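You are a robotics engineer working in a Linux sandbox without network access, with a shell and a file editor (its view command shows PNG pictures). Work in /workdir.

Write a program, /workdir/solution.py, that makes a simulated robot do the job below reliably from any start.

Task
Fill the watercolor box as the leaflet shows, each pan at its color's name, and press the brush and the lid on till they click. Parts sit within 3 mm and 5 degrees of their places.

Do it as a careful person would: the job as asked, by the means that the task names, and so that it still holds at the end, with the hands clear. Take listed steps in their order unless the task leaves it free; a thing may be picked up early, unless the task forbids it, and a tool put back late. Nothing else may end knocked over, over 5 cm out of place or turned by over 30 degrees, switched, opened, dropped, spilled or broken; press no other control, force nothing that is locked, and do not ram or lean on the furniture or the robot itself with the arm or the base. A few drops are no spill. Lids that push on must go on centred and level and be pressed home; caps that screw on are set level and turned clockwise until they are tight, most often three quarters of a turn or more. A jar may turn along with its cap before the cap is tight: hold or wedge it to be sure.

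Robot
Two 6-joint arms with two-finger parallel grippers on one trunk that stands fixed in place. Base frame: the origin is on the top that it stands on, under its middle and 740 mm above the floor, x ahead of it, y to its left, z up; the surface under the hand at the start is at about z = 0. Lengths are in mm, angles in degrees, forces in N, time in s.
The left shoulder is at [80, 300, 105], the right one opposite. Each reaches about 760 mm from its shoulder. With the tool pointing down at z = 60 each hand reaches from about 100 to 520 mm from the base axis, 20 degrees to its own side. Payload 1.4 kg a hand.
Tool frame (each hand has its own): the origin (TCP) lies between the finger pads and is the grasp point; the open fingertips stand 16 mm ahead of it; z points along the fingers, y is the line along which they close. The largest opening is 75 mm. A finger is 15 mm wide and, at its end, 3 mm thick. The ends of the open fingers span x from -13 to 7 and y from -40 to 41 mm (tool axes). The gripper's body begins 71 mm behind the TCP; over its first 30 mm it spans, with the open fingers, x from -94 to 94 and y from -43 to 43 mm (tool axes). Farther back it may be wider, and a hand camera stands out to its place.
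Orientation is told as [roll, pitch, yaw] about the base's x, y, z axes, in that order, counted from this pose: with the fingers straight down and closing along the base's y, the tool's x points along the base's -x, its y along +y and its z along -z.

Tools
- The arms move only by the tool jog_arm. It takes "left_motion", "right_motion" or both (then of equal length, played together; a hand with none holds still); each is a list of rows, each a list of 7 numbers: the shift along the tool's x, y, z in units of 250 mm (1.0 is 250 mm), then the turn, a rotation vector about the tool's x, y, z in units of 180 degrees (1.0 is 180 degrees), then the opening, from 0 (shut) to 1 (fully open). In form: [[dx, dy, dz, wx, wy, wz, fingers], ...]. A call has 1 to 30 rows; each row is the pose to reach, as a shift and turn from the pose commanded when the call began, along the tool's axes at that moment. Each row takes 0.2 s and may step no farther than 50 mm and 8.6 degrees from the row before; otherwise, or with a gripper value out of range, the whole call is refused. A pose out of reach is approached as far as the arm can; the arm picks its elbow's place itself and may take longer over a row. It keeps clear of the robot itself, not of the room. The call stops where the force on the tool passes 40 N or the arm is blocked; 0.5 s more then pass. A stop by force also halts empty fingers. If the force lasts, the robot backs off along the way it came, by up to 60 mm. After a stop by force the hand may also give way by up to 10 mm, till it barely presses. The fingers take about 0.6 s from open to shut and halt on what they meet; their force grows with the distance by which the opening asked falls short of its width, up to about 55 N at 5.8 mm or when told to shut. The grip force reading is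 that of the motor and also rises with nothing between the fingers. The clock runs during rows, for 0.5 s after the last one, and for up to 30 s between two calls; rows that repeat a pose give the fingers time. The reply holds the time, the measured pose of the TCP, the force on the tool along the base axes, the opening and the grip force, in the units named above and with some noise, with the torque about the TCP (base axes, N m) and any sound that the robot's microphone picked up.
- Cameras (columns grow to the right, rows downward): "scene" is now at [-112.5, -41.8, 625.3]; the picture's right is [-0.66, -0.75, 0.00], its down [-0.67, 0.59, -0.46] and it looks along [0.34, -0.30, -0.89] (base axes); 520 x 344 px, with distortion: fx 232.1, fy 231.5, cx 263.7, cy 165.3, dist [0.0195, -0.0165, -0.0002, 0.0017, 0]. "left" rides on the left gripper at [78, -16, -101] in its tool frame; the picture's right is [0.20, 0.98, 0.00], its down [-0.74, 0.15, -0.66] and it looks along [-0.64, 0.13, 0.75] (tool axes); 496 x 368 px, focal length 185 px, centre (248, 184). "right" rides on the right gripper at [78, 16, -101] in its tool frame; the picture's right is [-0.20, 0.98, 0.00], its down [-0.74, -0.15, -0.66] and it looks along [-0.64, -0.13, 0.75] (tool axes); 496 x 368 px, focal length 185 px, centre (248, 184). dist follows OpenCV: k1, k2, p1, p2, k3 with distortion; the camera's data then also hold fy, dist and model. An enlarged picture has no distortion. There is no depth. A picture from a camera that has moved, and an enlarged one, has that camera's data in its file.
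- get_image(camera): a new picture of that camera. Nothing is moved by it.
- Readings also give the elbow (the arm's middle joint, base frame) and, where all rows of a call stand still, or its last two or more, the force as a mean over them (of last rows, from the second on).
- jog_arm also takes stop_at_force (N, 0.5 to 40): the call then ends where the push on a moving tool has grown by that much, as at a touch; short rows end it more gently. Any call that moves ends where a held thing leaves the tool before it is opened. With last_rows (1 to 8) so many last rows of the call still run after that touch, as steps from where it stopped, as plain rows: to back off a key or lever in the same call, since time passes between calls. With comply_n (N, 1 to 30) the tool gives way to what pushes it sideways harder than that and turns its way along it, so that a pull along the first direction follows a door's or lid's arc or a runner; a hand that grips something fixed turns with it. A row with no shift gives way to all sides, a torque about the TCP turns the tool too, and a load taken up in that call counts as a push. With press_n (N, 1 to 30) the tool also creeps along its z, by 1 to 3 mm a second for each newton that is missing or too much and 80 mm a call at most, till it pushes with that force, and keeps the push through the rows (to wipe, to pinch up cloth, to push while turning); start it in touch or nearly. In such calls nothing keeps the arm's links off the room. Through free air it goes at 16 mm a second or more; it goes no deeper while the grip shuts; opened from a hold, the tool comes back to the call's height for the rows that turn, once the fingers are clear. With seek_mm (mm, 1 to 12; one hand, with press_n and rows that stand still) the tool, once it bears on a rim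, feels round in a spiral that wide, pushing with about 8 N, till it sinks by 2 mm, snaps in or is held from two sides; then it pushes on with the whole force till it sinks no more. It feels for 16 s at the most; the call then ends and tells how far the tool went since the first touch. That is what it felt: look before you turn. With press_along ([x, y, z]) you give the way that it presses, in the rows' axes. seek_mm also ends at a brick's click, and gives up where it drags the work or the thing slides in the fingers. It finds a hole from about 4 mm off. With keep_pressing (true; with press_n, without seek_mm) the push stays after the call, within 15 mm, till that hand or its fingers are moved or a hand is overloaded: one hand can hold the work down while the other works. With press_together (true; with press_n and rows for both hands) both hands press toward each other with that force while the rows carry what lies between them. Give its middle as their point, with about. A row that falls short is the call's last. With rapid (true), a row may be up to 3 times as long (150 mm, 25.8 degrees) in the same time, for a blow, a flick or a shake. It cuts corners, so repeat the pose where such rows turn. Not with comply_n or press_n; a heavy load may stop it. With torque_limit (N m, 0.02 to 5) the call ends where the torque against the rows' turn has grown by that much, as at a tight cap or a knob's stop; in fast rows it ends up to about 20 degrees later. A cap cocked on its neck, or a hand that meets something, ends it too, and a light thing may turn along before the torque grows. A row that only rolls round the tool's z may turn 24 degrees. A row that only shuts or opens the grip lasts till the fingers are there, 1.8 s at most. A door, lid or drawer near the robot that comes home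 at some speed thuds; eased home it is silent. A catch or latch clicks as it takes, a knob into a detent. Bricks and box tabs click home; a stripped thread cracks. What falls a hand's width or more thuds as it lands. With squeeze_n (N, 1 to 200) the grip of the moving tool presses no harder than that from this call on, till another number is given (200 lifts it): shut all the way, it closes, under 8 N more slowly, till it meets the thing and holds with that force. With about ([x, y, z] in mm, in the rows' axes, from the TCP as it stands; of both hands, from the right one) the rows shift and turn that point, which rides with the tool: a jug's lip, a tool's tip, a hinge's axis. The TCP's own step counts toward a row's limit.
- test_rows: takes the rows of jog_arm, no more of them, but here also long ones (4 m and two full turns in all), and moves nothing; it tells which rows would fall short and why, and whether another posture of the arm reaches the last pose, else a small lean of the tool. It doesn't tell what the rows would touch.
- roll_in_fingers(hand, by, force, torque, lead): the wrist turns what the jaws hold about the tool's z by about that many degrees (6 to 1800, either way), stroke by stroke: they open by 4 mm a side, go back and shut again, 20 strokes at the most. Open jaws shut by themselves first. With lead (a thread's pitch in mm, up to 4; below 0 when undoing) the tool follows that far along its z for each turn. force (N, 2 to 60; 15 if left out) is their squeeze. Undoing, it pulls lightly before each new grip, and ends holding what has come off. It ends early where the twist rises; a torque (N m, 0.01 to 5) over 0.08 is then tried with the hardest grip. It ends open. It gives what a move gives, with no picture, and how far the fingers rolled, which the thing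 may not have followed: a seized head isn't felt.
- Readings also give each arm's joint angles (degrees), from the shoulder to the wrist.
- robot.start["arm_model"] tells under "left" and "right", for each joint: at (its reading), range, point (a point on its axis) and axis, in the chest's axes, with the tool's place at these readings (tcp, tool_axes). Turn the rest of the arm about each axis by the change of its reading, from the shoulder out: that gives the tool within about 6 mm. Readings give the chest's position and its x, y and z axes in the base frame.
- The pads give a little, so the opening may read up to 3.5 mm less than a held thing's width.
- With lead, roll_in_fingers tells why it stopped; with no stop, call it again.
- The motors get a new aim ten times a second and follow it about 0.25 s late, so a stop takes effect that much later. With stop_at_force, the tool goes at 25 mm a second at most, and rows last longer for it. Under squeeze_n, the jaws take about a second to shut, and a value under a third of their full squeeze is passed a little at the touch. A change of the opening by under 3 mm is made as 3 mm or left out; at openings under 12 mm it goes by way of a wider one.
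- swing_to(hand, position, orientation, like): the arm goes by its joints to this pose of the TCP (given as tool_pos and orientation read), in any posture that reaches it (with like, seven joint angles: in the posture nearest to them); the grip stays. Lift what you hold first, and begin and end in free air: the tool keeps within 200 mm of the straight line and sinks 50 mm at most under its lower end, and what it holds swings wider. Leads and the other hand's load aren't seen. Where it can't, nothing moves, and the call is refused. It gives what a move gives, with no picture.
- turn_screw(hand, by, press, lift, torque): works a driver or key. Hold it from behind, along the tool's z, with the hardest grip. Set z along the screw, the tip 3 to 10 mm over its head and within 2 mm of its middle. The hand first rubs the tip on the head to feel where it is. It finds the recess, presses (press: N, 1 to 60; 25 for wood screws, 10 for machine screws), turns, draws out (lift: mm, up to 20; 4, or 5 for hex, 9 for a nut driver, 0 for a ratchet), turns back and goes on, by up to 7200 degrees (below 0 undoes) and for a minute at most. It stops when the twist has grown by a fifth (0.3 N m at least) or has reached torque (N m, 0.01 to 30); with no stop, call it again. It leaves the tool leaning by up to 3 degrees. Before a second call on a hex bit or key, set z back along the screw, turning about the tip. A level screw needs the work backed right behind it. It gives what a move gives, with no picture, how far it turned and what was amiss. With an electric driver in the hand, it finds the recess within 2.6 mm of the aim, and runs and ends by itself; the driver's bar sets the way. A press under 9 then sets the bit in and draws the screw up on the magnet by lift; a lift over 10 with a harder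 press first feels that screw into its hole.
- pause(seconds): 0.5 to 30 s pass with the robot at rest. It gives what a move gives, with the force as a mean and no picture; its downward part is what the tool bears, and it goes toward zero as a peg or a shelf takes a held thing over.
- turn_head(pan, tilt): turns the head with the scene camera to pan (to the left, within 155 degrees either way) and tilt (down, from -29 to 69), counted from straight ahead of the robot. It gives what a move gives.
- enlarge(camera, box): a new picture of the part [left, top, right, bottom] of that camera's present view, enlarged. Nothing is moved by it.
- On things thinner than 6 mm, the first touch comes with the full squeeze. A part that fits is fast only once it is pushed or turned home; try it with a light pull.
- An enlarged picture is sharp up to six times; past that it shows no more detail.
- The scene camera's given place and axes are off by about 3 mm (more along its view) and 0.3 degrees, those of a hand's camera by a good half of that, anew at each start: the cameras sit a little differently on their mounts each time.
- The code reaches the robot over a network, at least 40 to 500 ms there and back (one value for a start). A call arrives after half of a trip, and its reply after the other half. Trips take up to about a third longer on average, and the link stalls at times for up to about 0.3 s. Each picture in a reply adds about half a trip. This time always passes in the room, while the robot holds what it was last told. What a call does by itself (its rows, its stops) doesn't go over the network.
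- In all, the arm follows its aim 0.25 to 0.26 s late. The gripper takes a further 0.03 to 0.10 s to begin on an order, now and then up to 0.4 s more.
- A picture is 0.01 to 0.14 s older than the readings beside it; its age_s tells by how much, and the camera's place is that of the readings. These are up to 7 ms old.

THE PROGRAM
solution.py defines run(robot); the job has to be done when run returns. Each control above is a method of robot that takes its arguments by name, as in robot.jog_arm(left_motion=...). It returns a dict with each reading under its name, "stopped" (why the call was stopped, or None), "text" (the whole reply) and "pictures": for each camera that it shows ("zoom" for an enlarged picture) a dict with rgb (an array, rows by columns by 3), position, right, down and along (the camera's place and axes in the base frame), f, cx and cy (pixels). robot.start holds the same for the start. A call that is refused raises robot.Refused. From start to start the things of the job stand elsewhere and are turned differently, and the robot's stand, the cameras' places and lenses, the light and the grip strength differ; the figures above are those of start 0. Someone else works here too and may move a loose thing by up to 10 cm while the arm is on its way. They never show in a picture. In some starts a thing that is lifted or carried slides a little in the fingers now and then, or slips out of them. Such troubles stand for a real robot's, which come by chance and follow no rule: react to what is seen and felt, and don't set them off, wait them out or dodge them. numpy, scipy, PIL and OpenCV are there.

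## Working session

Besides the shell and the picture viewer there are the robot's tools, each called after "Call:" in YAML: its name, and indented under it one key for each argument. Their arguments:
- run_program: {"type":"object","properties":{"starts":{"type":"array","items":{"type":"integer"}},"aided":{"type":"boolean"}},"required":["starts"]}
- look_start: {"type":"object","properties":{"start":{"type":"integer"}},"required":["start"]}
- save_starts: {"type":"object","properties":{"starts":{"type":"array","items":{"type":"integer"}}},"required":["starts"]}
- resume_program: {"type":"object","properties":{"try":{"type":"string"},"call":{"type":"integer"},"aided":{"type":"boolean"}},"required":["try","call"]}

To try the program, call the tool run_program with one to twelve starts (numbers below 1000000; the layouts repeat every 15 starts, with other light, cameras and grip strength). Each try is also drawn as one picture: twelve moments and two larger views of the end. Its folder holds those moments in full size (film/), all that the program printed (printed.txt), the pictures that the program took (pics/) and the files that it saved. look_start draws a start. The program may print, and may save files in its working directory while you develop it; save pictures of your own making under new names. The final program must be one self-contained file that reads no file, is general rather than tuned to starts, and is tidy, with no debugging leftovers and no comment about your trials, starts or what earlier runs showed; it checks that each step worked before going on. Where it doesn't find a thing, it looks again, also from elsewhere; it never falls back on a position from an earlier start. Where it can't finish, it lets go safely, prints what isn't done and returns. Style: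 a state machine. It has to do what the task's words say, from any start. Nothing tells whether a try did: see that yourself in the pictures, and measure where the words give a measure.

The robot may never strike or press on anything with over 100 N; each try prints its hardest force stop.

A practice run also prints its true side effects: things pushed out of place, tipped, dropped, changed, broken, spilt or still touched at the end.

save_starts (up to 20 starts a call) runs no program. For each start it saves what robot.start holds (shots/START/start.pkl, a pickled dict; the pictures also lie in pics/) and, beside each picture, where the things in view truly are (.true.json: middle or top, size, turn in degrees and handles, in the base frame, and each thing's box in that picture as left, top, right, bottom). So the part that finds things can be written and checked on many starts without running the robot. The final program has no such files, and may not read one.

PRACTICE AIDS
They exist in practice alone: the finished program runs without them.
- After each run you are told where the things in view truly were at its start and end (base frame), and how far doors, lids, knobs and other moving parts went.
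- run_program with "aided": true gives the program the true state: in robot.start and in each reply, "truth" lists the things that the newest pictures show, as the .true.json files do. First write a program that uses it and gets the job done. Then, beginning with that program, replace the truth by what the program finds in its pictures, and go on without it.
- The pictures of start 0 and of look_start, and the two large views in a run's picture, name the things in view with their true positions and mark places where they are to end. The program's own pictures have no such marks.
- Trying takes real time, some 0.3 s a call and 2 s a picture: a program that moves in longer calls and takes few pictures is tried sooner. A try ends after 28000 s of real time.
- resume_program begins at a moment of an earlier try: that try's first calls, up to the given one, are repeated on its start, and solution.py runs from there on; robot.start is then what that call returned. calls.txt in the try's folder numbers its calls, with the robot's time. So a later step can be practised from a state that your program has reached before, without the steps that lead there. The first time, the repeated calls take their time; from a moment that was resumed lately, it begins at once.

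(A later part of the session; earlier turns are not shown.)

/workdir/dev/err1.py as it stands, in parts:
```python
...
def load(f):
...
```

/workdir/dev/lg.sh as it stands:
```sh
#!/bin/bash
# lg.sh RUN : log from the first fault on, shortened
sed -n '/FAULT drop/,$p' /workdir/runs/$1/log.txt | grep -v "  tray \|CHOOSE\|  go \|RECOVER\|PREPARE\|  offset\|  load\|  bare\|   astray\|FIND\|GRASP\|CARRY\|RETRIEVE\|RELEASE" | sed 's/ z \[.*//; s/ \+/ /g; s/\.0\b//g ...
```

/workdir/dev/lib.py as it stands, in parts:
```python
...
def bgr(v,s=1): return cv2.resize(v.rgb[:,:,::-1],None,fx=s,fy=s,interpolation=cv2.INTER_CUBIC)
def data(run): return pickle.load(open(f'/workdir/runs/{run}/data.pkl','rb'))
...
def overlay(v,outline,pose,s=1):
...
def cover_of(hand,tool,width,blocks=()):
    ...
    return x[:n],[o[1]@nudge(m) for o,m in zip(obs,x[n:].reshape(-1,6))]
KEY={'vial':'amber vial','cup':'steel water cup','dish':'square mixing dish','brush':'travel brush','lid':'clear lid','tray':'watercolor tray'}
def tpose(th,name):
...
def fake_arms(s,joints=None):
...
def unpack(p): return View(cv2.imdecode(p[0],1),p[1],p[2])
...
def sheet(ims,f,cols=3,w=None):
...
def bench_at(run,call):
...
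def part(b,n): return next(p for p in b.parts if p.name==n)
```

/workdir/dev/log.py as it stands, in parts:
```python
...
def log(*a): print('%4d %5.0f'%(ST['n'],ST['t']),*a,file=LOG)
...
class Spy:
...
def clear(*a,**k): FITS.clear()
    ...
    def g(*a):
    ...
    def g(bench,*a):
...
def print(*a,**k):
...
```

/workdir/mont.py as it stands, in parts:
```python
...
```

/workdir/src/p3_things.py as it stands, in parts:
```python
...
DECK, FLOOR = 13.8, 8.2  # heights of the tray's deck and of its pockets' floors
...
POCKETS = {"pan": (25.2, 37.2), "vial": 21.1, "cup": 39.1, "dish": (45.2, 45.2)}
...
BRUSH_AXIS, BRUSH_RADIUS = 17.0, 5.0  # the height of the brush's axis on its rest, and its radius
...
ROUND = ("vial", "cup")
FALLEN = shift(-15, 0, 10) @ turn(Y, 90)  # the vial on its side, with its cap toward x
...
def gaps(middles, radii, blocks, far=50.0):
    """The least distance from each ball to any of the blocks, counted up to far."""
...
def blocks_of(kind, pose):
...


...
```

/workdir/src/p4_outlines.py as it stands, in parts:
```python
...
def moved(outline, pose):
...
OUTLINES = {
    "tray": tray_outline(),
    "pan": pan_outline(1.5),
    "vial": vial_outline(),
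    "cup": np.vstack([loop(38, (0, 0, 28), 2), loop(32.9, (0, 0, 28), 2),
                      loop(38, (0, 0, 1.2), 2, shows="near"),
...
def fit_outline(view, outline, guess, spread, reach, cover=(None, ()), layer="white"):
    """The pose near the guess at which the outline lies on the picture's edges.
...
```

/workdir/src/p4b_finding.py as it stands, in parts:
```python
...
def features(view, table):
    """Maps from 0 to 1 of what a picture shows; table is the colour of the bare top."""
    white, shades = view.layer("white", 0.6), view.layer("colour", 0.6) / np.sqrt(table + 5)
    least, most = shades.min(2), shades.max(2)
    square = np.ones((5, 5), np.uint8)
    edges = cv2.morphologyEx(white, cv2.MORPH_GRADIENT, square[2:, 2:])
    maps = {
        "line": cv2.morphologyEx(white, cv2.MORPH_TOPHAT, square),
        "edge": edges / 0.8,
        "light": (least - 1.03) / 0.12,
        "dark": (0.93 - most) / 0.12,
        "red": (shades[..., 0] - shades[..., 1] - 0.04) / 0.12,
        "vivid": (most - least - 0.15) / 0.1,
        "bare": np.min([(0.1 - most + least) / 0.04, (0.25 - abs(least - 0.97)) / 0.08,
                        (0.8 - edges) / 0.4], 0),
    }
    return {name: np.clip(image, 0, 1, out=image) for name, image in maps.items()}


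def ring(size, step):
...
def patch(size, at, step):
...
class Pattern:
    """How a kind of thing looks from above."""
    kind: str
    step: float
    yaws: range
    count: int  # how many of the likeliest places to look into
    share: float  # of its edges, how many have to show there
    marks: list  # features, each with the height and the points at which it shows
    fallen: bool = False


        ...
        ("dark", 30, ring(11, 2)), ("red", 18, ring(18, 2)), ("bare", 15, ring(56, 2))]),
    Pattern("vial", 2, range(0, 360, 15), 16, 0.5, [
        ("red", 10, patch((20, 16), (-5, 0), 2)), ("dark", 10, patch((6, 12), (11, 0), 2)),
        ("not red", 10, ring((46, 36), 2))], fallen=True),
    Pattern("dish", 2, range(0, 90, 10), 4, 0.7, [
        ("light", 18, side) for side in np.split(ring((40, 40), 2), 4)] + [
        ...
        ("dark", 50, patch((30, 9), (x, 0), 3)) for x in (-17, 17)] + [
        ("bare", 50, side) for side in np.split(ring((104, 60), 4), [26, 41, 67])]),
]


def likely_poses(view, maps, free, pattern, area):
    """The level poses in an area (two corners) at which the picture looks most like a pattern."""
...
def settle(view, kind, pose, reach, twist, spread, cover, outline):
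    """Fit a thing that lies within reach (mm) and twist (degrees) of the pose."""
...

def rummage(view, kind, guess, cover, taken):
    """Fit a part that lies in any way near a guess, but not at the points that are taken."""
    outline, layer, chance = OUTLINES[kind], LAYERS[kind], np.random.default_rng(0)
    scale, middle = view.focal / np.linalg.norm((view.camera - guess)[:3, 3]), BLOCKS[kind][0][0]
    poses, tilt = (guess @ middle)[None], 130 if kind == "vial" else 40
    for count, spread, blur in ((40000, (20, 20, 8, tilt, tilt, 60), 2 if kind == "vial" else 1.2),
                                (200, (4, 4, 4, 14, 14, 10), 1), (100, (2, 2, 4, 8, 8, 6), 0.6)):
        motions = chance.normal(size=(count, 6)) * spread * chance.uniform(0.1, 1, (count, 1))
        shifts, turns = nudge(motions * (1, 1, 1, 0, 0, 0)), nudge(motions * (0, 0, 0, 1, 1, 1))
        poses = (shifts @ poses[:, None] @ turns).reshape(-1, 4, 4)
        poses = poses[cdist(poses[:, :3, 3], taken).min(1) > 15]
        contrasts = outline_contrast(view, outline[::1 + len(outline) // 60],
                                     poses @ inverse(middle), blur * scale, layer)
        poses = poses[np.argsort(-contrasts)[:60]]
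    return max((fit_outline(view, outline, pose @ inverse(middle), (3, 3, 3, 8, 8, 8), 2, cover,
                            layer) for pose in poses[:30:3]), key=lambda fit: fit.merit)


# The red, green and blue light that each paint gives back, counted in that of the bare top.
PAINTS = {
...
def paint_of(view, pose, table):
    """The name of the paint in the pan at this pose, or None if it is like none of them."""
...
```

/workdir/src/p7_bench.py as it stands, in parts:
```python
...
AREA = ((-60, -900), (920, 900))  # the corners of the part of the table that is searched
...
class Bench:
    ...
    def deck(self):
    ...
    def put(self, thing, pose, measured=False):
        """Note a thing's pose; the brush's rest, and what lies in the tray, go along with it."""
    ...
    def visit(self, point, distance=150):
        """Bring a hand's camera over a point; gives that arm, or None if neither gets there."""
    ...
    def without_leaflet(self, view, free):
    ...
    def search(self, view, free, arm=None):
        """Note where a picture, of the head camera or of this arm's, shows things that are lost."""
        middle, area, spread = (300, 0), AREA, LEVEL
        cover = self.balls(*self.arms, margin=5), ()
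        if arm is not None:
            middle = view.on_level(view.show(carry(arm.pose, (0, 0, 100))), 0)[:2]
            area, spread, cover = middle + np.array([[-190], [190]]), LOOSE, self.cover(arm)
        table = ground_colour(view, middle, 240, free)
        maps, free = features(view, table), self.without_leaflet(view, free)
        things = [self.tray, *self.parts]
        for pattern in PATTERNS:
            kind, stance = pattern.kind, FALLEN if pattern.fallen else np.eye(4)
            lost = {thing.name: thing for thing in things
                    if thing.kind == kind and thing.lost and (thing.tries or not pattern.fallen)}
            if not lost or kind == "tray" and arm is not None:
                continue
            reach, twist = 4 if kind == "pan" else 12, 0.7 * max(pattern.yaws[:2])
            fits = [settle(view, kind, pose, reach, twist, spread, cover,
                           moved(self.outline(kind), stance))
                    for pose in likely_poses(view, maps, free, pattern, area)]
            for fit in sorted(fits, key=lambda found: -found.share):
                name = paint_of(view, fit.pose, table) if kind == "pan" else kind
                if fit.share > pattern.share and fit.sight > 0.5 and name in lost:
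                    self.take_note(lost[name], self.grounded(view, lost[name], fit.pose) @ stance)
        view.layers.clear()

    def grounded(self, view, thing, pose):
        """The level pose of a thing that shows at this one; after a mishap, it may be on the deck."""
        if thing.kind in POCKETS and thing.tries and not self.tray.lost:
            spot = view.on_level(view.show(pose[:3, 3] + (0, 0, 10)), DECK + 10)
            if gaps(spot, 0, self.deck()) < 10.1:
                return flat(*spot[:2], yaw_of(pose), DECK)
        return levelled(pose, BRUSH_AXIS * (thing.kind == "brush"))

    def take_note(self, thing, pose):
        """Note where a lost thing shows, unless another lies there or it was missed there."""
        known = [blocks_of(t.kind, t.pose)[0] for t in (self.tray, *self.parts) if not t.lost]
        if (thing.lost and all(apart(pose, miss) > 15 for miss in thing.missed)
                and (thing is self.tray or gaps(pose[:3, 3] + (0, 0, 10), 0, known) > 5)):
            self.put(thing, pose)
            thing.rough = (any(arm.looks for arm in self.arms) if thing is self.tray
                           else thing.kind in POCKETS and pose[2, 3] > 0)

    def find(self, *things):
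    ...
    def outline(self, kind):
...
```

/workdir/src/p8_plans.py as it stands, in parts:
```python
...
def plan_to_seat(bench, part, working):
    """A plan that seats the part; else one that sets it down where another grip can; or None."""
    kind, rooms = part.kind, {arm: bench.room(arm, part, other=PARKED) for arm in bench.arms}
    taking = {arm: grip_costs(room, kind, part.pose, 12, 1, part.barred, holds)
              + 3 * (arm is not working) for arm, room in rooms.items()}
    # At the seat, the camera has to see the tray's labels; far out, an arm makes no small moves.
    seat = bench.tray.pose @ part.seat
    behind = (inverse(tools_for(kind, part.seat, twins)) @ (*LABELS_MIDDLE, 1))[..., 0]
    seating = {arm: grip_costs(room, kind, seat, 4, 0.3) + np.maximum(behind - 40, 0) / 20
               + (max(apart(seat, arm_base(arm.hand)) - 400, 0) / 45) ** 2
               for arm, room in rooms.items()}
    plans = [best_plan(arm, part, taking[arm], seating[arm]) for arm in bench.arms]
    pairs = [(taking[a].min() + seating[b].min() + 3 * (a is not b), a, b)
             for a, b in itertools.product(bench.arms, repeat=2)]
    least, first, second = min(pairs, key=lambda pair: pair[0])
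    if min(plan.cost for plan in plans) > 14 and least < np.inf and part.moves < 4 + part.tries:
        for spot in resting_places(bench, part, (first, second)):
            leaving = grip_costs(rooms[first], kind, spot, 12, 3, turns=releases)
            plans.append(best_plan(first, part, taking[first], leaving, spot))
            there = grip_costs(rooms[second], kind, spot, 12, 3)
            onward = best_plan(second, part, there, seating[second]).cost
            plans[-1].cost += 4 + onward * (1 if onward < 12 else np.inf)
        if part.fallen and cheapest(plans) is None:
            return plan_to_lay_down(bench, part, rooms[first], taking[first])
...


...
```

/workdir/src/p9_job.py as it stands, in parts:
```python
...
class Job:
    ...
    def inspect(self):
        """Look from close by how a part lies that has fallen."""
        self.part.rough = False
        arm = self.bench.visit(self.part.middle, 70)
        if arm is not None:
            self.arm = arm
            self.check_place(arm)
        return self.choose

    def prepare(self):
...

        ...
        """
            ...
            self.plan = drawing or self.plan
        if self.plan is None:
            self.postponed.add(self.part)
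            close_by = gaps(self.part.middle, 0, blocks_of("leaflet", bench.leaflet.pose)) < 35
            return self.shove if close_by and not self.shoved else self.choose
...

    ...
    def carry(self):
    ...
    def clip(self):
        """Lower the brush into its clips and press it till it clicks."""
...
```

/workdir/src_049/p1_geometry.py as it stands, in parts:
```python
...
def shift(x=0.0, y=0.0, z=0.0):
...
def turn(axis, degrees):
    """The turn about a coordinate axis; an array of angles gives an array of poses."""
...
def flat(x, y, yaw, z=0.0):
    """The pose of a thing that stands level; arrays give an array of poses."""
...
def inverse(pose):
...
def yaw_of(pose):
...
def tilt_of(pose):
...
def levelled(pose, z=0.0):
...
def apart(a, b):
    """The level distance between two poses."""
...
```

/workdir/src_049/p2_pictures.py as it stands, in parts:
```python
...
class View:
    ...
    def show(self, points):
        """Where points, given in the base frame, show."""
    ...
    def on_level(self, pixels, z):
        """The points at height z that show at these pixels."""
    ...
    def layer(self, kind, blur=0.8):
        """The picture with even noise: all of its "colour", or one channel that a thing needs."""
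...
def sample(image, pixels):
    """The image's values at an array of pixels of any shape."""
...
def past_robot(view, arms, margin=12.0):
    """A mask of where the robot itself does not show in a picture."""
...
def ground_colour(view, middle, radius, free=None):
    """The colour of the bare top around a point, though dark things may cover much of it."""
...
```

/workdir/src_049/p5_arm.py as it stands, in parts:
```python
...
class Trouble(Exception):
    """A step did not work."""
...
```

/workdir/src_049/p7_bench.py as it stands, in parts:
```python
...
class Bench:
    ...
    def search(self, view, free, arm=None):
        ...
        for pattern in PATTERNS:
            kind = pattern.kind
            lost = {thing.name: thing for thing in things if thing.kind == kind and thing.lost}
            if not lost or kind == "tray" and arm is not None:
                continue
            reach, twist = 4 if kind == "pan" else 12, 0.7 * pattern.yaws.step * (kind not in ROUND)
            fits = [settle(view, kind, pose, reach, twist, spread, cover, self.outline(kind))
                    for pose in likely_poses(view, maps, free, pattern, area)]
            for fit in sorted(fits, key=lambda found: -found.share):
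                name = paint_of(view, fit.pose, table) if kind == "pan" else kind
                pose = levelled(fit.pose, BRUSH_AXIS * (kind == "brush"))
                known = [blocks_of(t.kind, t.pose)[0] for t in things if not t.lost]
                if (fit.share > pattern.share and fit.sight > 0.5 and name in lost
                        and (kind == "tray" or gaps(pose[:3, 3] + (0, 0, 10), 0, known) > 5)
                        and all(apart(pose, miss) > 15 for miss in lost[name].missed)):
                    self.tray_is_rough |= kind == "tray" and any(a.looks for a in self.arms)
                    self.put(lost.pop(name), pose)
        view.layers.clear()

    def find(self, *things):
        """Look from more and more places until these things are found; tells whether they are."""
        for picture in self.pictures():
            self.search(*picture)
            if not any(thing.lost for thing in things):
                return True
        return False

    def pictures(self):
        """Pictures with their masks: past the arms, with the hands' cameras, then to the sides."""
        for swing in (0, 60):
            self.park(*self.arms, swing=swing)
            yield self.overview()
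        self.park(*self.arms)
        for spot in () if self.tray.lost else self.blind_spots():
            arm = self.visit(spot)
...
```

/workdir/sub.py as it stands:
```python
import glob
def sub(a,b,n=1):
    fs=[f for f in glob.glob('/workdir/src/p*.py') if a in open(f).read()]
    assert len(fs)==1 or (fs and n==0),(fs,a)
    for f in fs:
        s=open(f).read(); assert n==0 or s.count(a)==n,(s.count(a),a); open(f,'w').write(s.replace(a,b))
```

```bash
cd /workdir/dev; cat > v10.py <<'EOF'
from lib import *
ims=[]
for a in sys.argv[1:]:
    s,n=a.split(':'); run=s if '_' in s else f'050_start{s}'; n=int(n); D=data(run)
    d=[d for d in D if d[0]<=n][-1]; v=unpack(d[2])
    if d[1]=='scene':
        t=d[4]['amber vial']; c=v.show(np.array(t['centre'],float)); im=cv2.resize(cv2.getRectSubPix(bgr(v),(165,122),tuple(map(float,c))),(496,368),interpolation=cv2.INTER_CUBIC)
    else: im=bgr(v)
    im=np.ascontiguousarray(im); cv2.putText(im,a,(3,14),0,.5,(0,255,255),1); ims.append(im)
sheet(ims,'a.png',3)
EOF
python3 v10.py 23:79 24:56 21:93 15:68 21:103 23:89; grep -A3 "FAULT dropped" ../runs/050_start2[34]/log.txt | grep -i astray | cut -c1-200; for s in 18 20 22 25; do echo == $s; ./lg.sh 050_start$s 60 | grep -v "REACH\|see True\|see False -"; done
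```

```text
../runs/050_start23/log.txt-  46    69   astray 0.92/1.00/11 0.92 (307,-350,17.3|-6) tilt 64 true [324.0, -356.0, 23.0] yaw -103.0 tilt 65 z [6.0, 40.0]
../runs/050_start23/log.txt-  79   123   astray 0.47/0.88/11 0.47 (324,-352,21.4|96) tilt 91 true [313.0, -355.0, 23.0] yaw 19.0 tilt 65 z [6.0, 40.0]
../runs/050_start24/log.txt-  42    70   astray 0.91/0.94/11 0.91 (263,-290,14.1|-16) tilt 1 true [268.0, -290.0, 29.0] yaw -113.0 tilt 0 z [14.0, 44.0]
../runs/050_start24/log.txt-  56    95   astray 0.80/1.00/11 0.80 (235,-301,46.0|133) tilt 156 true [246.0, -302.0, 29.0] yaw 180.0 tilt 0 z [14.0, 44.0]
== 18
 62 111 FAULT drop (266,-193,56.5|66)
 65 117 !! vial: FAULT dropped
 67 118 see_astray False mid [ 282.3 -249.4 28.8] tilt 0 true [274, -206, 20] yaw 20 tilt 79
 77 124 search vial:347
 77 124 INSPECT (178,128,10|167) true [274, -206, 20] yaw 20 tilt 79
 84 150 taught left 3 2.1 [10. 5.9 0.8 0.4 -0.5 0.1 -0. 0.6 3.1 0.2 0. 0. 0. 0. 0.2]
 86 154 see False 0.46/1.00/2 (178,128,10|167) (178,128,10|167) true [274, -206, 20] yaw 20 tilt 79
 87 154 see False 0.43/1.00/4 (178,128,10|167) (178,128,10|167) true [274, -206, 20] yaw 20 tilt 79
 88 154 see_astray False mid [163.5 131.2 10. ] tilt 90 true [274, -206, 20] yaw 20 tilt 79
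 89 154 search vial:332
 89 154 !! vial: it is not where it was
 89 154 INSPECT (373,111,10|87) true [274, -206, 20] yaw 20 tilt 79
 91 161 see False 0.32/1.00/2 (373,111,10|87) (373,111,10|87) true [274, -206, 20] yaw 20 tilt 79
 92 161 see False 0.39/1.00/4 (373,111,10|87) (373,111,10|87) true [274, -206, 20] yaw 20 tilt 79
 93 161 see_astray False mid [373.3 126.4 10. ] tilt 90 true [274, -206, 20] yaw 20 tilt 79
 94 161 search vial:?
 94 161 !! vial: it is not where it was
 104 169 search vial:15
 104 169 INSPECT (274,-191,23.8|-125) true [274, -206, 20] yaw 20 tilt 79
 106 181 see_astray True mid [ 271.9 -202.2 21.1] tilt 78 true [274, -206, 20] yaw 20 tilt 79
 106 181 plan right cost 40.1 seat vial w 20 lean 75 tip [ 4.3 0. 10.8] spot (360,-315,10|90) 
 108 204 see_astray True mid [ 271.2 -201.7 21.3] tilt 80 true [274, -206, 20] yaw 20 tilt 79
 117 219 SET_DOWN vial right
 121 224 plan right cost 29.1 seat vial w 20 lean 60 tip [3.9 0. 9.7] spot (100,0,0|0) 
 132 254 SET_DOWN vial right
 136 259 plan right cost 1 seat vial w 20 lean 0 tip [0. 0. 8.] spot None 
 145 280 FAULT drop (229,-142,98.7|33)
 148 286 !! vial: FAULT dropped
 150 287 see_astray False mid [ 249.7 -196.2 28.8] tilt 0 true [323, -66, 10] yaw 135 tilt 90
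 160 292 search vial:116
 160 292 INSPECT (208,-55,10|175) true [323, -66, 10] yaw 135 tilt 90
 162 306 see False 0.49/1.00/2 (208,-55,10|175) (208,-55,10|175) true [323, -66, 10] yaw 135 tilt 90
 163 306 see False 0.53/1.00/4 (208,-55,10|175) (208,-55,10|175) true [323, -66, 10] yaw 135 tilt 90
 164 306 see_astray False mid [192.7 -53.2 10. ] tilt 90 true [323, -66, 10] yaw 135 tilt 90
 165 306 search vial:19
 165 306 !! vial: it is not where it was
 165 306 INSPECT (334,-50,10|-134) true [323, -66, 10] yaw 135 tilt 90
 167 314 plan right cost 30.7 seat vial w 20 lean 50 tip [-3.4 0. 9.1] spot (340,-140,0|0) 
 179 349 SET_DOWN vial right
 183 354 plan right cost 1 seat vial w 20 lean 0 tip [0. 0. 8.] spot None 
 195 375 INSERT vial right
 209 391 CHECK vial right
 211 391 seated 0.94 [ 0. 0.9 -0.3 1.2 0. -0.1] [ 0. 0.7 -0.2] true [280, -300, 23] yaw 16 tilt 0
== 20
 71 128 FAULT drop (345,84,49.3|36)
 74 133 !! vial: FAULT dropped
 77 136 see_astray False mid [249.5 29.6 28.8] tilt 0 true [379, 86, 10] yaw 116 tilt 90
 87 141 search vial:321
 87 141 INSPECT (232,371,10|162) true [379, 86, 10] yaw 116 tilt 90
 89 150 see False 0.57/1.00/2 (232,371,10|162) (232,371,10|162) true [379, 86, 10] yaw 116 tilt 90
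 90 150 see False 0.43/1.00/4 (232,371,10|162) (232,371,10|162) true [379, 86, 10] yaw 116 tilt 90
 91 150 see_astray False mid [217.9 375.7 10. ] tilt 90 true [379, 86, 10] yaw 116 tilt 90
 92 150 search vial:?
 92 150 !! vial: it is not where it was
 102 156 search vial:10
 102 156 INSPECT (389,90,10|-152) true [379, 86, 10] yaw 116 tilt 90
 104 167 see False 0.51/1.00/2 (389,90,10|-152) (389,90,10|-152) true [379, 86, 10] yaw 116 tilt 90
 105 167 see False 0.36/1.00/4 (389,90,10|-152) (389,90,10|-152) true [379, 86, 10] yaw 116 tilt 90
 106 167 see_astray True mid [386.1 87.7 10. ] tilt 90 true [379, 86, 10] yaw 116 tilt 90
 106 167 plan left cost 37.4 seat vial w 20 lean 90 tip [-4.5 0. 12. ] spot (375,280,10|180) 
 118 209 SET_DOWN vial left
 122 213 plan left cost 27.9 seat vial w 20 lean 45 tip [-3.2 0. 8.8] spot (320,440,0|0) 
 133 241 SET_DOWN vial left
 137 245 plan left cost 1 seat vial w 20 lean 0 tip [0. 0. 8.] spot None 
 145 258 FAULT drop (378,307,47.4|105)
 148 263 !! vial: FAULT dropped
 150 265 see_astray True mid [374.4 186.4 10. ] tilt 90 true [372, 184, 10] yaw 70 tilt 90
 150 265 plan left cost 37.4 seat vial w 20 lean 90 tip [ 4.5 0. 12. ] spot (320,425,10|90) 
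 161 306 SET_DOWN vial left
 165 310 plan left cost 28.5 seat vial w 20 lean 60 tip [3.9 0. 9.7] spot (360,280,0|0) 
 176 338 SET_DOWN vial left
 180 343 plan left cost 1 seat vial w 20 lean 0 tip [0. 0. 8.] spot None 
 191 360 INSERT vial left
 205 371 CHECK vial left
 207 371 seated 0.97 [ 4.5 6.7 8.9 55.9 -35.3 -4.9] [-2.9 -4.5 -3.2] true [176, 17, 23] yaw 47 tilt 66
 210 375 seated 0.95 [ 4.4 7. 8.3 55.4 -35.6 -3.3] [-2.9 -4.5 -3.2] true [176, 17, 23] yaw 47 tilt 66
 210 375 !! vial: it does not sit in its place
 210 375 plan left cost 5.1 seat vial w 20 lean 20 tip [0. 0. 9.9] spot None 
 212 382 see_astray True mid [178.3 18.4 22.8] tilt 66 true [176, 17, 23] yaw 47 tilt 66
 212 382 plan left cost 4.9 seat vial w 20 lean 20 tip [0. 0. 9.9] spot None 
 214 384 see_astray True mid [178.3 18.7 22.6] tilt 65 true [176, 17, 23] yaw 47 tilt 66
 223 397 INSERT vial left
== 22
 51 95 FAULT drop (322,-232,28.5|40)
 54 100 !! vial: FAULT dropped
 57 103 see_astray True mid [ 328.9 -229.7 24.4] tilt 63 true [334, -233, 23] yaw -97 tilt 65
 57 103 plan right cost 27.3 seat vial w 20 lean 55 tip [3.7 0. 9.4] spot (280,-20,0|0) 
 59 117 see_astray True mid [ 328. -228.9 26. ] tilt 61 true [334, -233, 23] yaw -97 tilt 65
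 68 128 SET_DOWN vial right
 72 132 plan right cost 1 seat vial w 20 lean 0 tip [0. 0. 8.] spot None 
 80 145 FAULT drop (315,-128,47.3|12)
 83 150 !! vial: FAULT dropped
 86 153 see_astray False mid [ 324.8 -228.1 28.8] tilt 0 true [332, -142, 18] yaw -123 tilt 90
 96 158 search vial:349
 96 158 INSPECT (554,128,10|-168) true [332, -142, 18] yaw -123 tilt 90
 103 179 taught left 3 1.8 [ 5.9 1.3 1.9 0.3 -0.7 0.1 0.4 0.8 2.3 -0.4 1.9 0. -0. 0.3 -0.5]
 105 184 see False 0.32/1.00/2 (554,128,10|-168) (554,128,10|-168) true [332, -142, 18] yaw -123 tilt 90
 106 184 see False 0.30/1.00/4 (554,128,10|-168) (554,128,10|-168) true [332, -142, 18] yaw -123 tilt 90
 107 184 see_astray False mid [539.5 124.7 10. ] tilt 90 true [332, -142, 18] yaw -123 tilt 90
 108 184 search vial:?
 108 184 !! vial: it is not where it was
 118 192 search vial:21
 118 192 INSPECT (316,-129,23.8|-32) true [332, -142, 18] yaw -123 tilt 90
 120 202 see_astray True mid [ 327.2 -137.9 20.8] tilt 90 true [332, -142, 18] yaw -123 tilt 90
 120 202 plan right cost 38.1 seat vial w 20 lean 90 tip [-4.5 0. 12. ] spot (375,-340,10|180) 
 122 227 see_astray True mid [ 328.8 -136.8 19.8] tilt 90 true [332, -142, 18] yaw -123 tilt 90
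 131 240 SET_DOWN vial right
 135 244 plan right cost 28.1 seat vial w 20 lean 45 tip [-3.2 0. 8.8] spot (180,-60,0|0) 
 146 268 SET_DOWN vial right
 150 272 plan right cost 1 seat vial w 20 lean 0 tip [0. 0. 8.] spot None 
 161 289 INSERT vial right
 175 302 CHECK vial right
 177 302 seated 0.90 [-0.5 -1. -0.5 -0.2 0.9 -0. ] [-0.2 -0.5 -0.2] true [328, -233, 23] yaw -175 tilt 0
 177 302 FINISH right
 178 306 !! Not done: orange, pink, yellow, red, purple, teal, brown, blue, green, black, dish, cup, brush, lid
== 25
 127 195 FAULT drop (403,-230,39.1|72)
 130 200 !! vial: FAULT dropped
 133 202 see_astray False mid [ 403.4 -230.2 28.8] tilt 0 true [391, -244, 24] yaw 110 tilt 90
 143 208 search vial:11 brus:?
 143 208 INSPECT (401,-240,23.8|-159) true [391, -244, 24] yaw 110 tilt 90
 145 219 see_astray True mid [ 388.4 -245.7 25.2] tilt 90 true [391, -244, 24] yaw 110 tilt 90
 145 219 plan right cost 27.6 seat vial w 20 lean 45 tip [-3.2 0. 8.8] spot (80,60,0|0) 
 147 234 see_astray True mid [ 384.9 -247.3 21.4] tilt 89 true [391, -244, 24] yaw 110 tilt 90
 156 247 SET_DOWN vial right
 160 251 plan right cost 1.1 seat vial w 20 lean 0 tip [0. 0. 8.] spot None 
 168 262 FAULT drop (101,48,46.3|-13)
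 171 267 !! vial: FAULT dropped
 173 268 see_astray False mid [189.5 4.9 15. ] tilt 0 true [105, 44, 10] yaw 102 tilt 90
 183 273 search vial:11 brus:?
 183 273 INSPECT (116,43,10|-168) true [105, 44, 10] yaw 102 tilt 90
 185 287 plan left cost 38.8 seat vial w 30 lean 90 tip [ 0. 3. 15.] spot (160,5,10|90) 
 197 321 SET_DOWN vial left
 201 325 plan left cost 28.5 seat vial w 20 lean 45 tip [-3.2 0. 8.8] spot (180,80,0|0) 
 214 351 SET_DOWN vial left
 218 355 plan right cost 4.1 seat vial w 20 lean 0 tip [0. 0. 8.] spot None 
 233 379 INSERT vial right
 241 385 CHECK vial right
 243 385 seated 0.98 [-1. 0.5 -1.1 0.3 1.5 0.1] [-0.2 0. -0.2] true [406, -235, 23] yaw -105 tilt 0
 243 385 FINISH right
 244 389 !! Not done: orange, pink, yellow, red, purple, teal, brown, blue, green, black, dish, cup, brush, lid
```

View /workdir/pics/a.png

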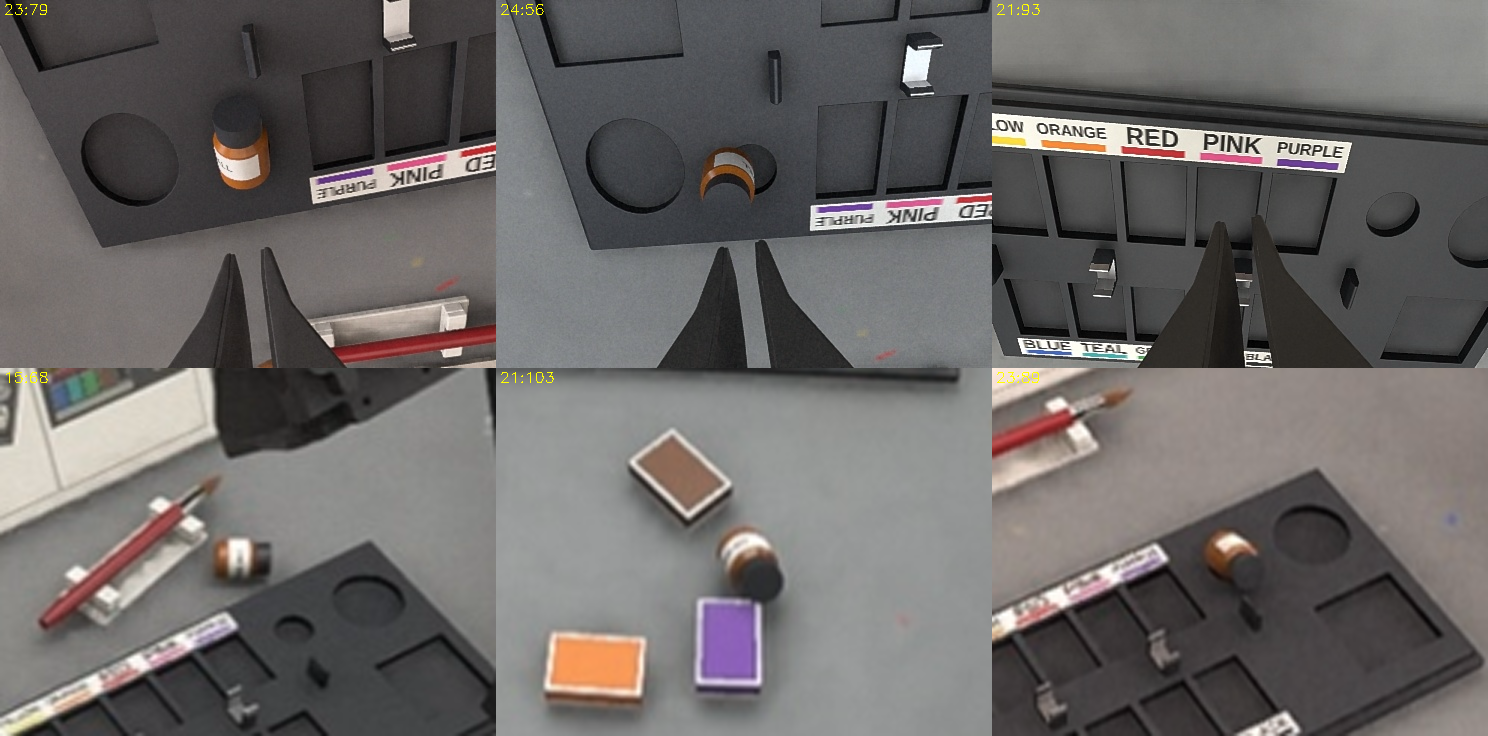

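```bash
cd /workdir; PYTHONPATH=. python3 - <<'EOF'
from sub import sub
sub('''    fallen: bool = False
''','')
sub('''    Pattern("vial", 2, range(0, 360, 15), 16, 0.5, [
        ("red", 10, patch((20, 16), (-5, 0), 2)), ("dark", 10, patch((6, 12), (11, 0), 2)),
        ("not red", 10, ring((46, 36), 2))], fallen=True),
''','')
sub('''        ("bare", 50, side) for side in np.split(ring((104, 60), 4), [26, 41, 67])]),
]
''','''        ("bare", 50, side) for side in np.split(ring((104, 60), 4), [26, 41, 67])]),
]
STRAY_VIAL = Pattern("vial", 2, range(1), 10, 0.0, [  # in whatever way it may have fallen
    ("amber", 10, patch((20, 20), (0, 0), 2)), ("not amber", 10, ring(48, 2))])
''')
sub('''        "vivid": (most - least - 0.15) / 0.1,
''','''        "amber": np.minimum(-np.diff(shades).max(2) - 0.1, 1.35 - most) / 0.08,
        "vivid": (most - least - 0.15) / 0.1,
''')
sub('''            kind, stance = pattern.kind, FALLEN if pattern.fallen else np.eye(4)
            lost = {thing.name: thing for thing in things
                    if thing.kind == kind and thing.lost and (thing.tries or not pattern.fallen)}
            if not lost or kind == "tray" and arm is not None:
                continue
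            reach, twist = 4 if kind == "pan" else 12, 0.7 * max(pattern.yaws[:2])
            fits = [settle(view, kind, pose, reach, twist, spread, cover,
                           moved(self.outline(kind), stance))
                    for pose in likely_poses(view, maps, free, pattern, area)]
            for fit in sorted(fits, key=lambda found: -found.share):
                name = paint_of(view, fit.pose, table) if kind == "pan" else kind
                if fit.share > pattern.share and fit.sight > 0.5 and name in lost:
                    self.take_note(lost[name], self.grounded(view, lost[name], fit.pose) @ stance)
        view.layers.clear()

    def grounded(self, view, thing, pose):
        """The level pose of a thing that shows at this one; after a mishap, it may be on the deck."""
        if thing.kind in POCKETS and thing.tries and not self.tray.lost:
            spot = view.on_level(view.show(pose[:3, 3] + (0, 0, 10)), DECK + 10)
            if gaps(spot, 0, self.deck()) < 10.1:
                return flat(*spot[:2], yaw_of(pose), DECK)
        return levelled(pose, BRUSH_AXIS * (thing.kind == "brush"))

    def take_note(self, thing, pose):
        """Note where a lost thing shows, unless another lies there or it was missed there."""
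        known = [blocks_of(t.kind, t.pose)[0] for t in (self.tray, *self.parts) if not t.lost]
        if (thing.lost and all(apart(pose, miss) > 15 for miss in thing.missed)
                and (thing is self.tray or gaps(pose[:3, 3] + (0, 0, 10), 0, known) > 5)):
            self.put(thing, pose)
            thing.rough = (any(arm.looks for arm in self.arms) if thing is self.tray
                           else thing.kind in POCKETS and pose[2, 3] > 0)
''','''            kind = pattern.kind
            lost = {thing.name: thing for thing in things if thing.kind == kind and thing.lost}
            if not lost or kind == "tray" and arm is not None:
                continue
            reach, twist = 4 if kind == "pan" else 12, 0.7 * pattern.yaws.step * (kind not in ROUND)
            fits = [settle(view, kind, pose, reach, twist, spread, cover, self.outline(kind))
                    for pose in likely_poses(view, maps, free, pattern, area)]
            for fit in sorted(fits, key=lambda found: -found.share):
                name = paint_of(view, fit.pose, table) if kind == "pan" else kind
                if fit.share > pattern.share and fit.sight > 0.5 and name in lost:
                    self.take_note(view, lost[name], fit.pose)
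            if "vial" in lost and lost["vial"].tries:
                for pose in likely_poses(view, maps, free, STRAY_VIAL, area):
                    self.take_note(view, lost["vial"], pose)
        view.layers.clear()

    def take_note(self, view, thing, pose):
        """Note where a lost thing shows, unless another lies there or it was missed there.

        A small part that there was trouble with may have fallen, and even onto the tray's deck.
        """
        pose, tray = levelled(pose, BRUSH_AXIS * (thing.kind == "brush")), self.tray
        astray = thing.kind in POCKETS and thing.tries > 0 and not tray.lost
        spot = view.on_level(view.show(pose[:3, 3] + (0, 0, 10)), DECK + 10)
        if astray and gaps(spot, 10, self.deck()) < 0.1:
            pose = flat(*spot[:2], yaw_of(pose), DECK)
        known = [blocks_of(t.kind, t.pose)[0] for t in (tray, *self.parts) if not t.lost]
        if (thing.lost and all(apart(pose, miss) > 15 for miss in thing.missed)
                and (thing is tray or gaps(pose[:3, 3] + (0, 0, 10), 0, known) > 5)):
            self.put(thing, pose)
            thing.rough = (any(arm.looks for arm in self.arms) if thing is tray
                           else astray and (thing.kind == "vial" or pose[2, 3] > 0))
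''')
sub('''def rummage(view, kind, guess, cover, taken):''','''def amber_match(view, poses):
    """For each pose of the vial, how well the glass beside its label shows amber, and no more."""
    # Rings of points: their height and radius, how steeply they face up, and whether it is glass.
    z, radius, slope, glass = np.array([(0, 5, -90, 1), (2.8, 10, 0, 1), (18, 10, 0, 1),
                                        (20.5, 9.3, 45, 1), (26, 8.5, 0, 0), (30, 5, 90, 0)]).T
    spots = (turn(Z, np.arange(0, 360, 45))[:, None] @ flat(radius, 0, 0, z)
             @ turn(Y, -slope)).reshape(-1, 4, 4)
    eyes = carry(inverse(poses), view.camera[None, :3, 3])[:, 0]
    facing = np.maximum(eyes / np.linalg.norm(eyes, axis=1)[:, None] @ spots[:, :3, 0].T - 0.45, 0)
    amber = np.clip(sample(view.layer("red"), view.show(carry(poses, spots[:, :3, 3]))) - 0.7, 0, 1)
    return 1 - np.average(abs(amber - np.tile(glass, 8)), 1, facing)


def rummage(view, kind, guess, cover, taken):''')
sub('''                                     poses @ inverse(middle), blur * scale, layer)
        poses = poses[np.argsort(-contrasts)[:60]]
    return max((fit_outline(view, outline, pose @ inverse(middle), (3, 3, 3, 8, 8, 8), 2, cover,
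                            layer) for pose in poses[:30:3]), key=lambda fit: fit.merit)
''','''                                     poses @ inverse(middle), blur * scale, layer)
        if kind == "vial":  # its cap hardly shows against the deck
            contrasts += 1.5 * amber_match(view, poses @ inverse(middle))
        poses = poses[np.argsort(-contrasts)[:60]]
    return max((fit_outline(view, outline, pose @ inverse(middle), (3, 3, 3, 8, 8, 8), 2, cover,
                            layer) for pose in poses[:30:3]), key=lambda fit: fit.merit)
''')
sub('''            plans[-1].cost += 4 + onward * (1 if onward < 12 else np.inf)
''','''            plans[-1].cost += 4 + (onward if onward < 12 else 20 if part.fallen else np.inf)
''')
sub('''        self.part.rough = False
        arm = self.bench.visit(self.part.middle, 70)
        if arm is not None:
''','''        arm = self.bench.visit(self.part.middle, 70)
        self.part.rough = False
        if arm is not None:
''')
sub('''        if self.plan is None:
            self.postponed.add(self.part)
''','''        if self.plan is None and self.part.tries in (1, 2) and self.part.pose[2, 3] > 4:
            self.part.rough = self.part.kind in POCKETS
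            raise Trouble("no hand gets at it as it seems to lie")
        if self.plan is None:
            self.postponed.add(self.part)
''')
EOF
cd dev; cat > t18.py <<'EOF'
from lib import *
import os
# head-camera search for the stray vial
for r in sorted(glob.glob('/workdir/runs/050_*')):
    run=os.path.basename(r); D=data(run); S=pickle.load(open(r+'/states.pkl','rb')); out=[]
    for d in D:
        if d[1]!='scene' or d[0]<45: continue
        t=d[4]['amber vial']
        if t['tilt']<20: continue
        n=max(k for k in S if k<=d[0]); B=bench_at(run,n); v=unpack(d[2]); free=past_robot(v,list(fake_arms(int(run[9:]),d[3]).values()))
        vial=part(B,'vial'); vial.lost=True; vial.missed=[]; vial.tries=1
        for p in B.parts:
            if p is not vial and p.lost: p.lost=False; p.pose=shift(2000)
        table=ground_colour(v,(300,0),240,free); maps=features(v,table); fr=B.without_leaflet(v,free)
        ps=likely_poses(v,maps,fr,STRAY_VIAL,AREA); c=np.array(t['centre']); c0=v.on_level(v.show(c),10)
        res=[]
        for p in ps:
            vial.lost=True; B.take_note(v,vial,p)
            sc=sample(maps['amber'],v.show(carry(p,np.c_[STRAY_VIAL.marks[0][2],np.full(100,10)]))).mean()
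            res.append(('T' if np.hypot(*(p[:2,3]-c0[:2]))<18 else 'f')+('%.2f'%sc)[1:]+('' if not vial.lost else 'x'))
        out.append(f'{d[0]}:'+','.join(res)+' free%d'%sample(fr,v.show(c)))
    print(run,*out[:3],sep='  ',flush=True)
EOF
cat > t19.py <<'EOF'
from lib import *
import os,re
ims=[]; R=[]
for r in sorted(glob.glob('/workdir/runs/050_*')):
    run=os.path.basename(r); D=data(run)
    for l in open(r+'/log.txt'):
        m=re.match(r'\s*(\d+).*see_astray (\w+) mid \[([^\]]*)\].*true \[([^\]]*)\] yaw \S+ tilt (\d+)',l)
        if not m: continue
        n=int(m[1]); c=np.array(m[4].split(','),float); g=np.array(m[3].split(),float); tilt=int(m[5])
        if np.hypot(*(c-g)[:2])>55: continue
        d=[d for d in D if d[0]==n and d[1]!='scene'][-1]; v=unpack(d[2]); cov=cover_of(d[1],d[3],d[4],blocks_of('tray',d[6]['tray'])[:1])
        guess=shift(*g[:2]+(6,-5),DECK*(c[2]>17))
        f=rummage(v,'vial',guess,cov,[(0,0,0)]); am=amber_match(v,f.pose[None])[0]
        print(run,n,m[2],'%.2f/%.2f am %.2f'%(f.share,f.sight,am),(carry(f.pose,(0,0,15))-c).round(),'tilt %.0f/%d'%(tilt_of(f.pose),tilt),flush=True)
        px=v.show(c); im=cv2.getRectSubPix(overlay(v,OUTLINES['vial'],f.pose,1),(200,200),tuple(map(float,np.clip(px,0,v.size)))); cv2.putText(im,f'{run[9:]}:{n}',(3,14),0,.5,(0,255,255),1); ims.append(im)
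sheet(ims,'a.png',7)
EOF
(timeout 200 python3 t18.py > f1.txt 2>&1 & timeout 200 python3 t19.py > f2.txt 2>&1; wait); cat f1.txt f2.txt
```

```text
050_start15  51:f.56x,f.64,f.55,f.61,f.69,f.58,f.70,f.56,f.79,f.53 free0  68:f.58x,f.63,f.55,f.61,f.71,f.58,f.71,f.59,f.80,f.54 free1  83:f.54x,f.62,f.56,f.72,f.61,f.60,f.81,f.69,f.61,f.55 free1
050_start16  52:T.72,f.49x,f.30x,f.11 free1  146:f.54x,f.46x,T.38 free1
050_start17
050_start18  77:f.73x,T.51,f.49,f.37x,f.48,f.44,f.41,f.40,f.13,f.10 free1  104:f.73x,T.51,f.50,f.37x,f.46,f.39,f.37,f.35,f.15,f.11 free1  160:f.70x,f.53,f.49,f.35x,f.43,f.41,f.37,f.36,T.15,f.12 free1
050_start19  52:f.86x,T.77,f.14x free1  144:f.92x,T.41,f.14x free1
050_start20  87:T.83,f.16x,f.12x free1  102:T.84,f.20x,f.17x free1
050_start21  62:f.70x,T.51,f.29x free1  103:f.65x,f.21x free1  121:f.70x,f.30x free1
050_start22  96:f.85x,T.46,f.18x free1  118:f.88x,T.44,f.12x free1
050_start23  89:f.84,f.81,f.66,f.46,f.60,f.38,f.57,f.49,f.33x,f.20x free1  120:f.87,f.89,f.69,f.64,f.62,f.40,f.54,f.33,f.34x,f.28 free1  135:f.82,f.86,f.66,f.43,f.60,f.39,f.58,f.48,f.33x,f.21 free1
050_start24
050_start25  143:f.91x,f.11x free1  183:f.91x,T.23,f.20x free1
050_start26
050_start17 82 True 0.97/1.00 am 0.99 [ 1. -2. -1.] tilt 68/68
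050_start17 85 True 0.98/1.00 am 1.00 [ 4. -4. -0.] tilt 69/68
050_start18 67 False 0.39/0.88 am 0.81 [ 20. -35.  16.] tilt 14/79
050_start18 106 True 0.81/1.00 am 0.83 [-3.  4.  2.] tilt 84/79
050_start18 108 True 0.85/0.84 am 1.00 [-8.  7. -4.] tilt 103/79
050_start20 106 True 0.74/1.00 am 1.00 [ 5.  1. -4.] tilt 85/90
050_start20 150 True 0.91/1.00 am 0.92 [ 2.  3. -0.] tilt 89/90
050_start20 212 True 0.91/0.87 am 0.77 [ 1.  2. -0.] tilt 64/66
050_start20 214 True 0.95/0.87 am 0.77 [2. 3. 0.] tilt 66/66
050_start21 145 False 0.84/1.00 am 0.99 [-11.  -2.  -1.] tilt 60/61
050_start21 150 False 0.58/1.00 am 0.77 [47. 12. -1.] tilt 77/61
050_start22 57 True 0.70/1.00 am 1.00 [-14.   1.  -1.] tilt 109/65
050_start22 59 True 0.96/1.00 am 0.75 [-6.  4.  4.] tilt 60/65
050_start22 120 True 0.61/1.00 am 1.00 [-13.   8.   6.] tilt 91/90
050_start22 122 True 0.92/0.90 am 0.91 [-3.  5.  2.] tilt 90/90
050_start23 46 True 0.77/1.00 am 1.00 [-13.   5.  -1.] tilt 106/65
050_start23 48 True 0.39/1.00 am 1.00 [-15.   6.   2.] tilt 95/65
050_start23 79 False 0.77/1.00 am 0.99 [-5.  5.  3.] tilt 64/65
050_start24 42 True 0.89/0.95 am 0.98 [-5.  1.  0.] tilt 0/0
050_start24 44 True 0.94/1.00 am 1.00 [-6.  1. -0.] tilt 0/0
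050_start24 56 True 0.77/1.00 am 0.99 [-6.  1.  2.] tilt 0/0
050_start25 133 False 0.51/1.00 am 1.00 [5. 2. 1.] tilt 79/90
050_start25 145 True 0.82/1.00 am 0.87 [-3. -2.  1.] tilt 90/90
050_start25 147 True 0.89/0.93 am 0.96 [-7. -3. -2.] tilt 89/90
050_start26 46 True 0.85/1.00 am 0.98 [-3.  4.  1.] tilt 0/0
050_start26 48 True 0.95/1.00 am 0.99 [-2.  3.  0.] tilt 0/0
050_start26 59 True 0.86/0.88 am 0.77 [-2.  4. -0.] tilt 67/66
050_start26 61 True 0.88/1.00 am 0.97 [-3.  4.  0.] tilt 67/66
```

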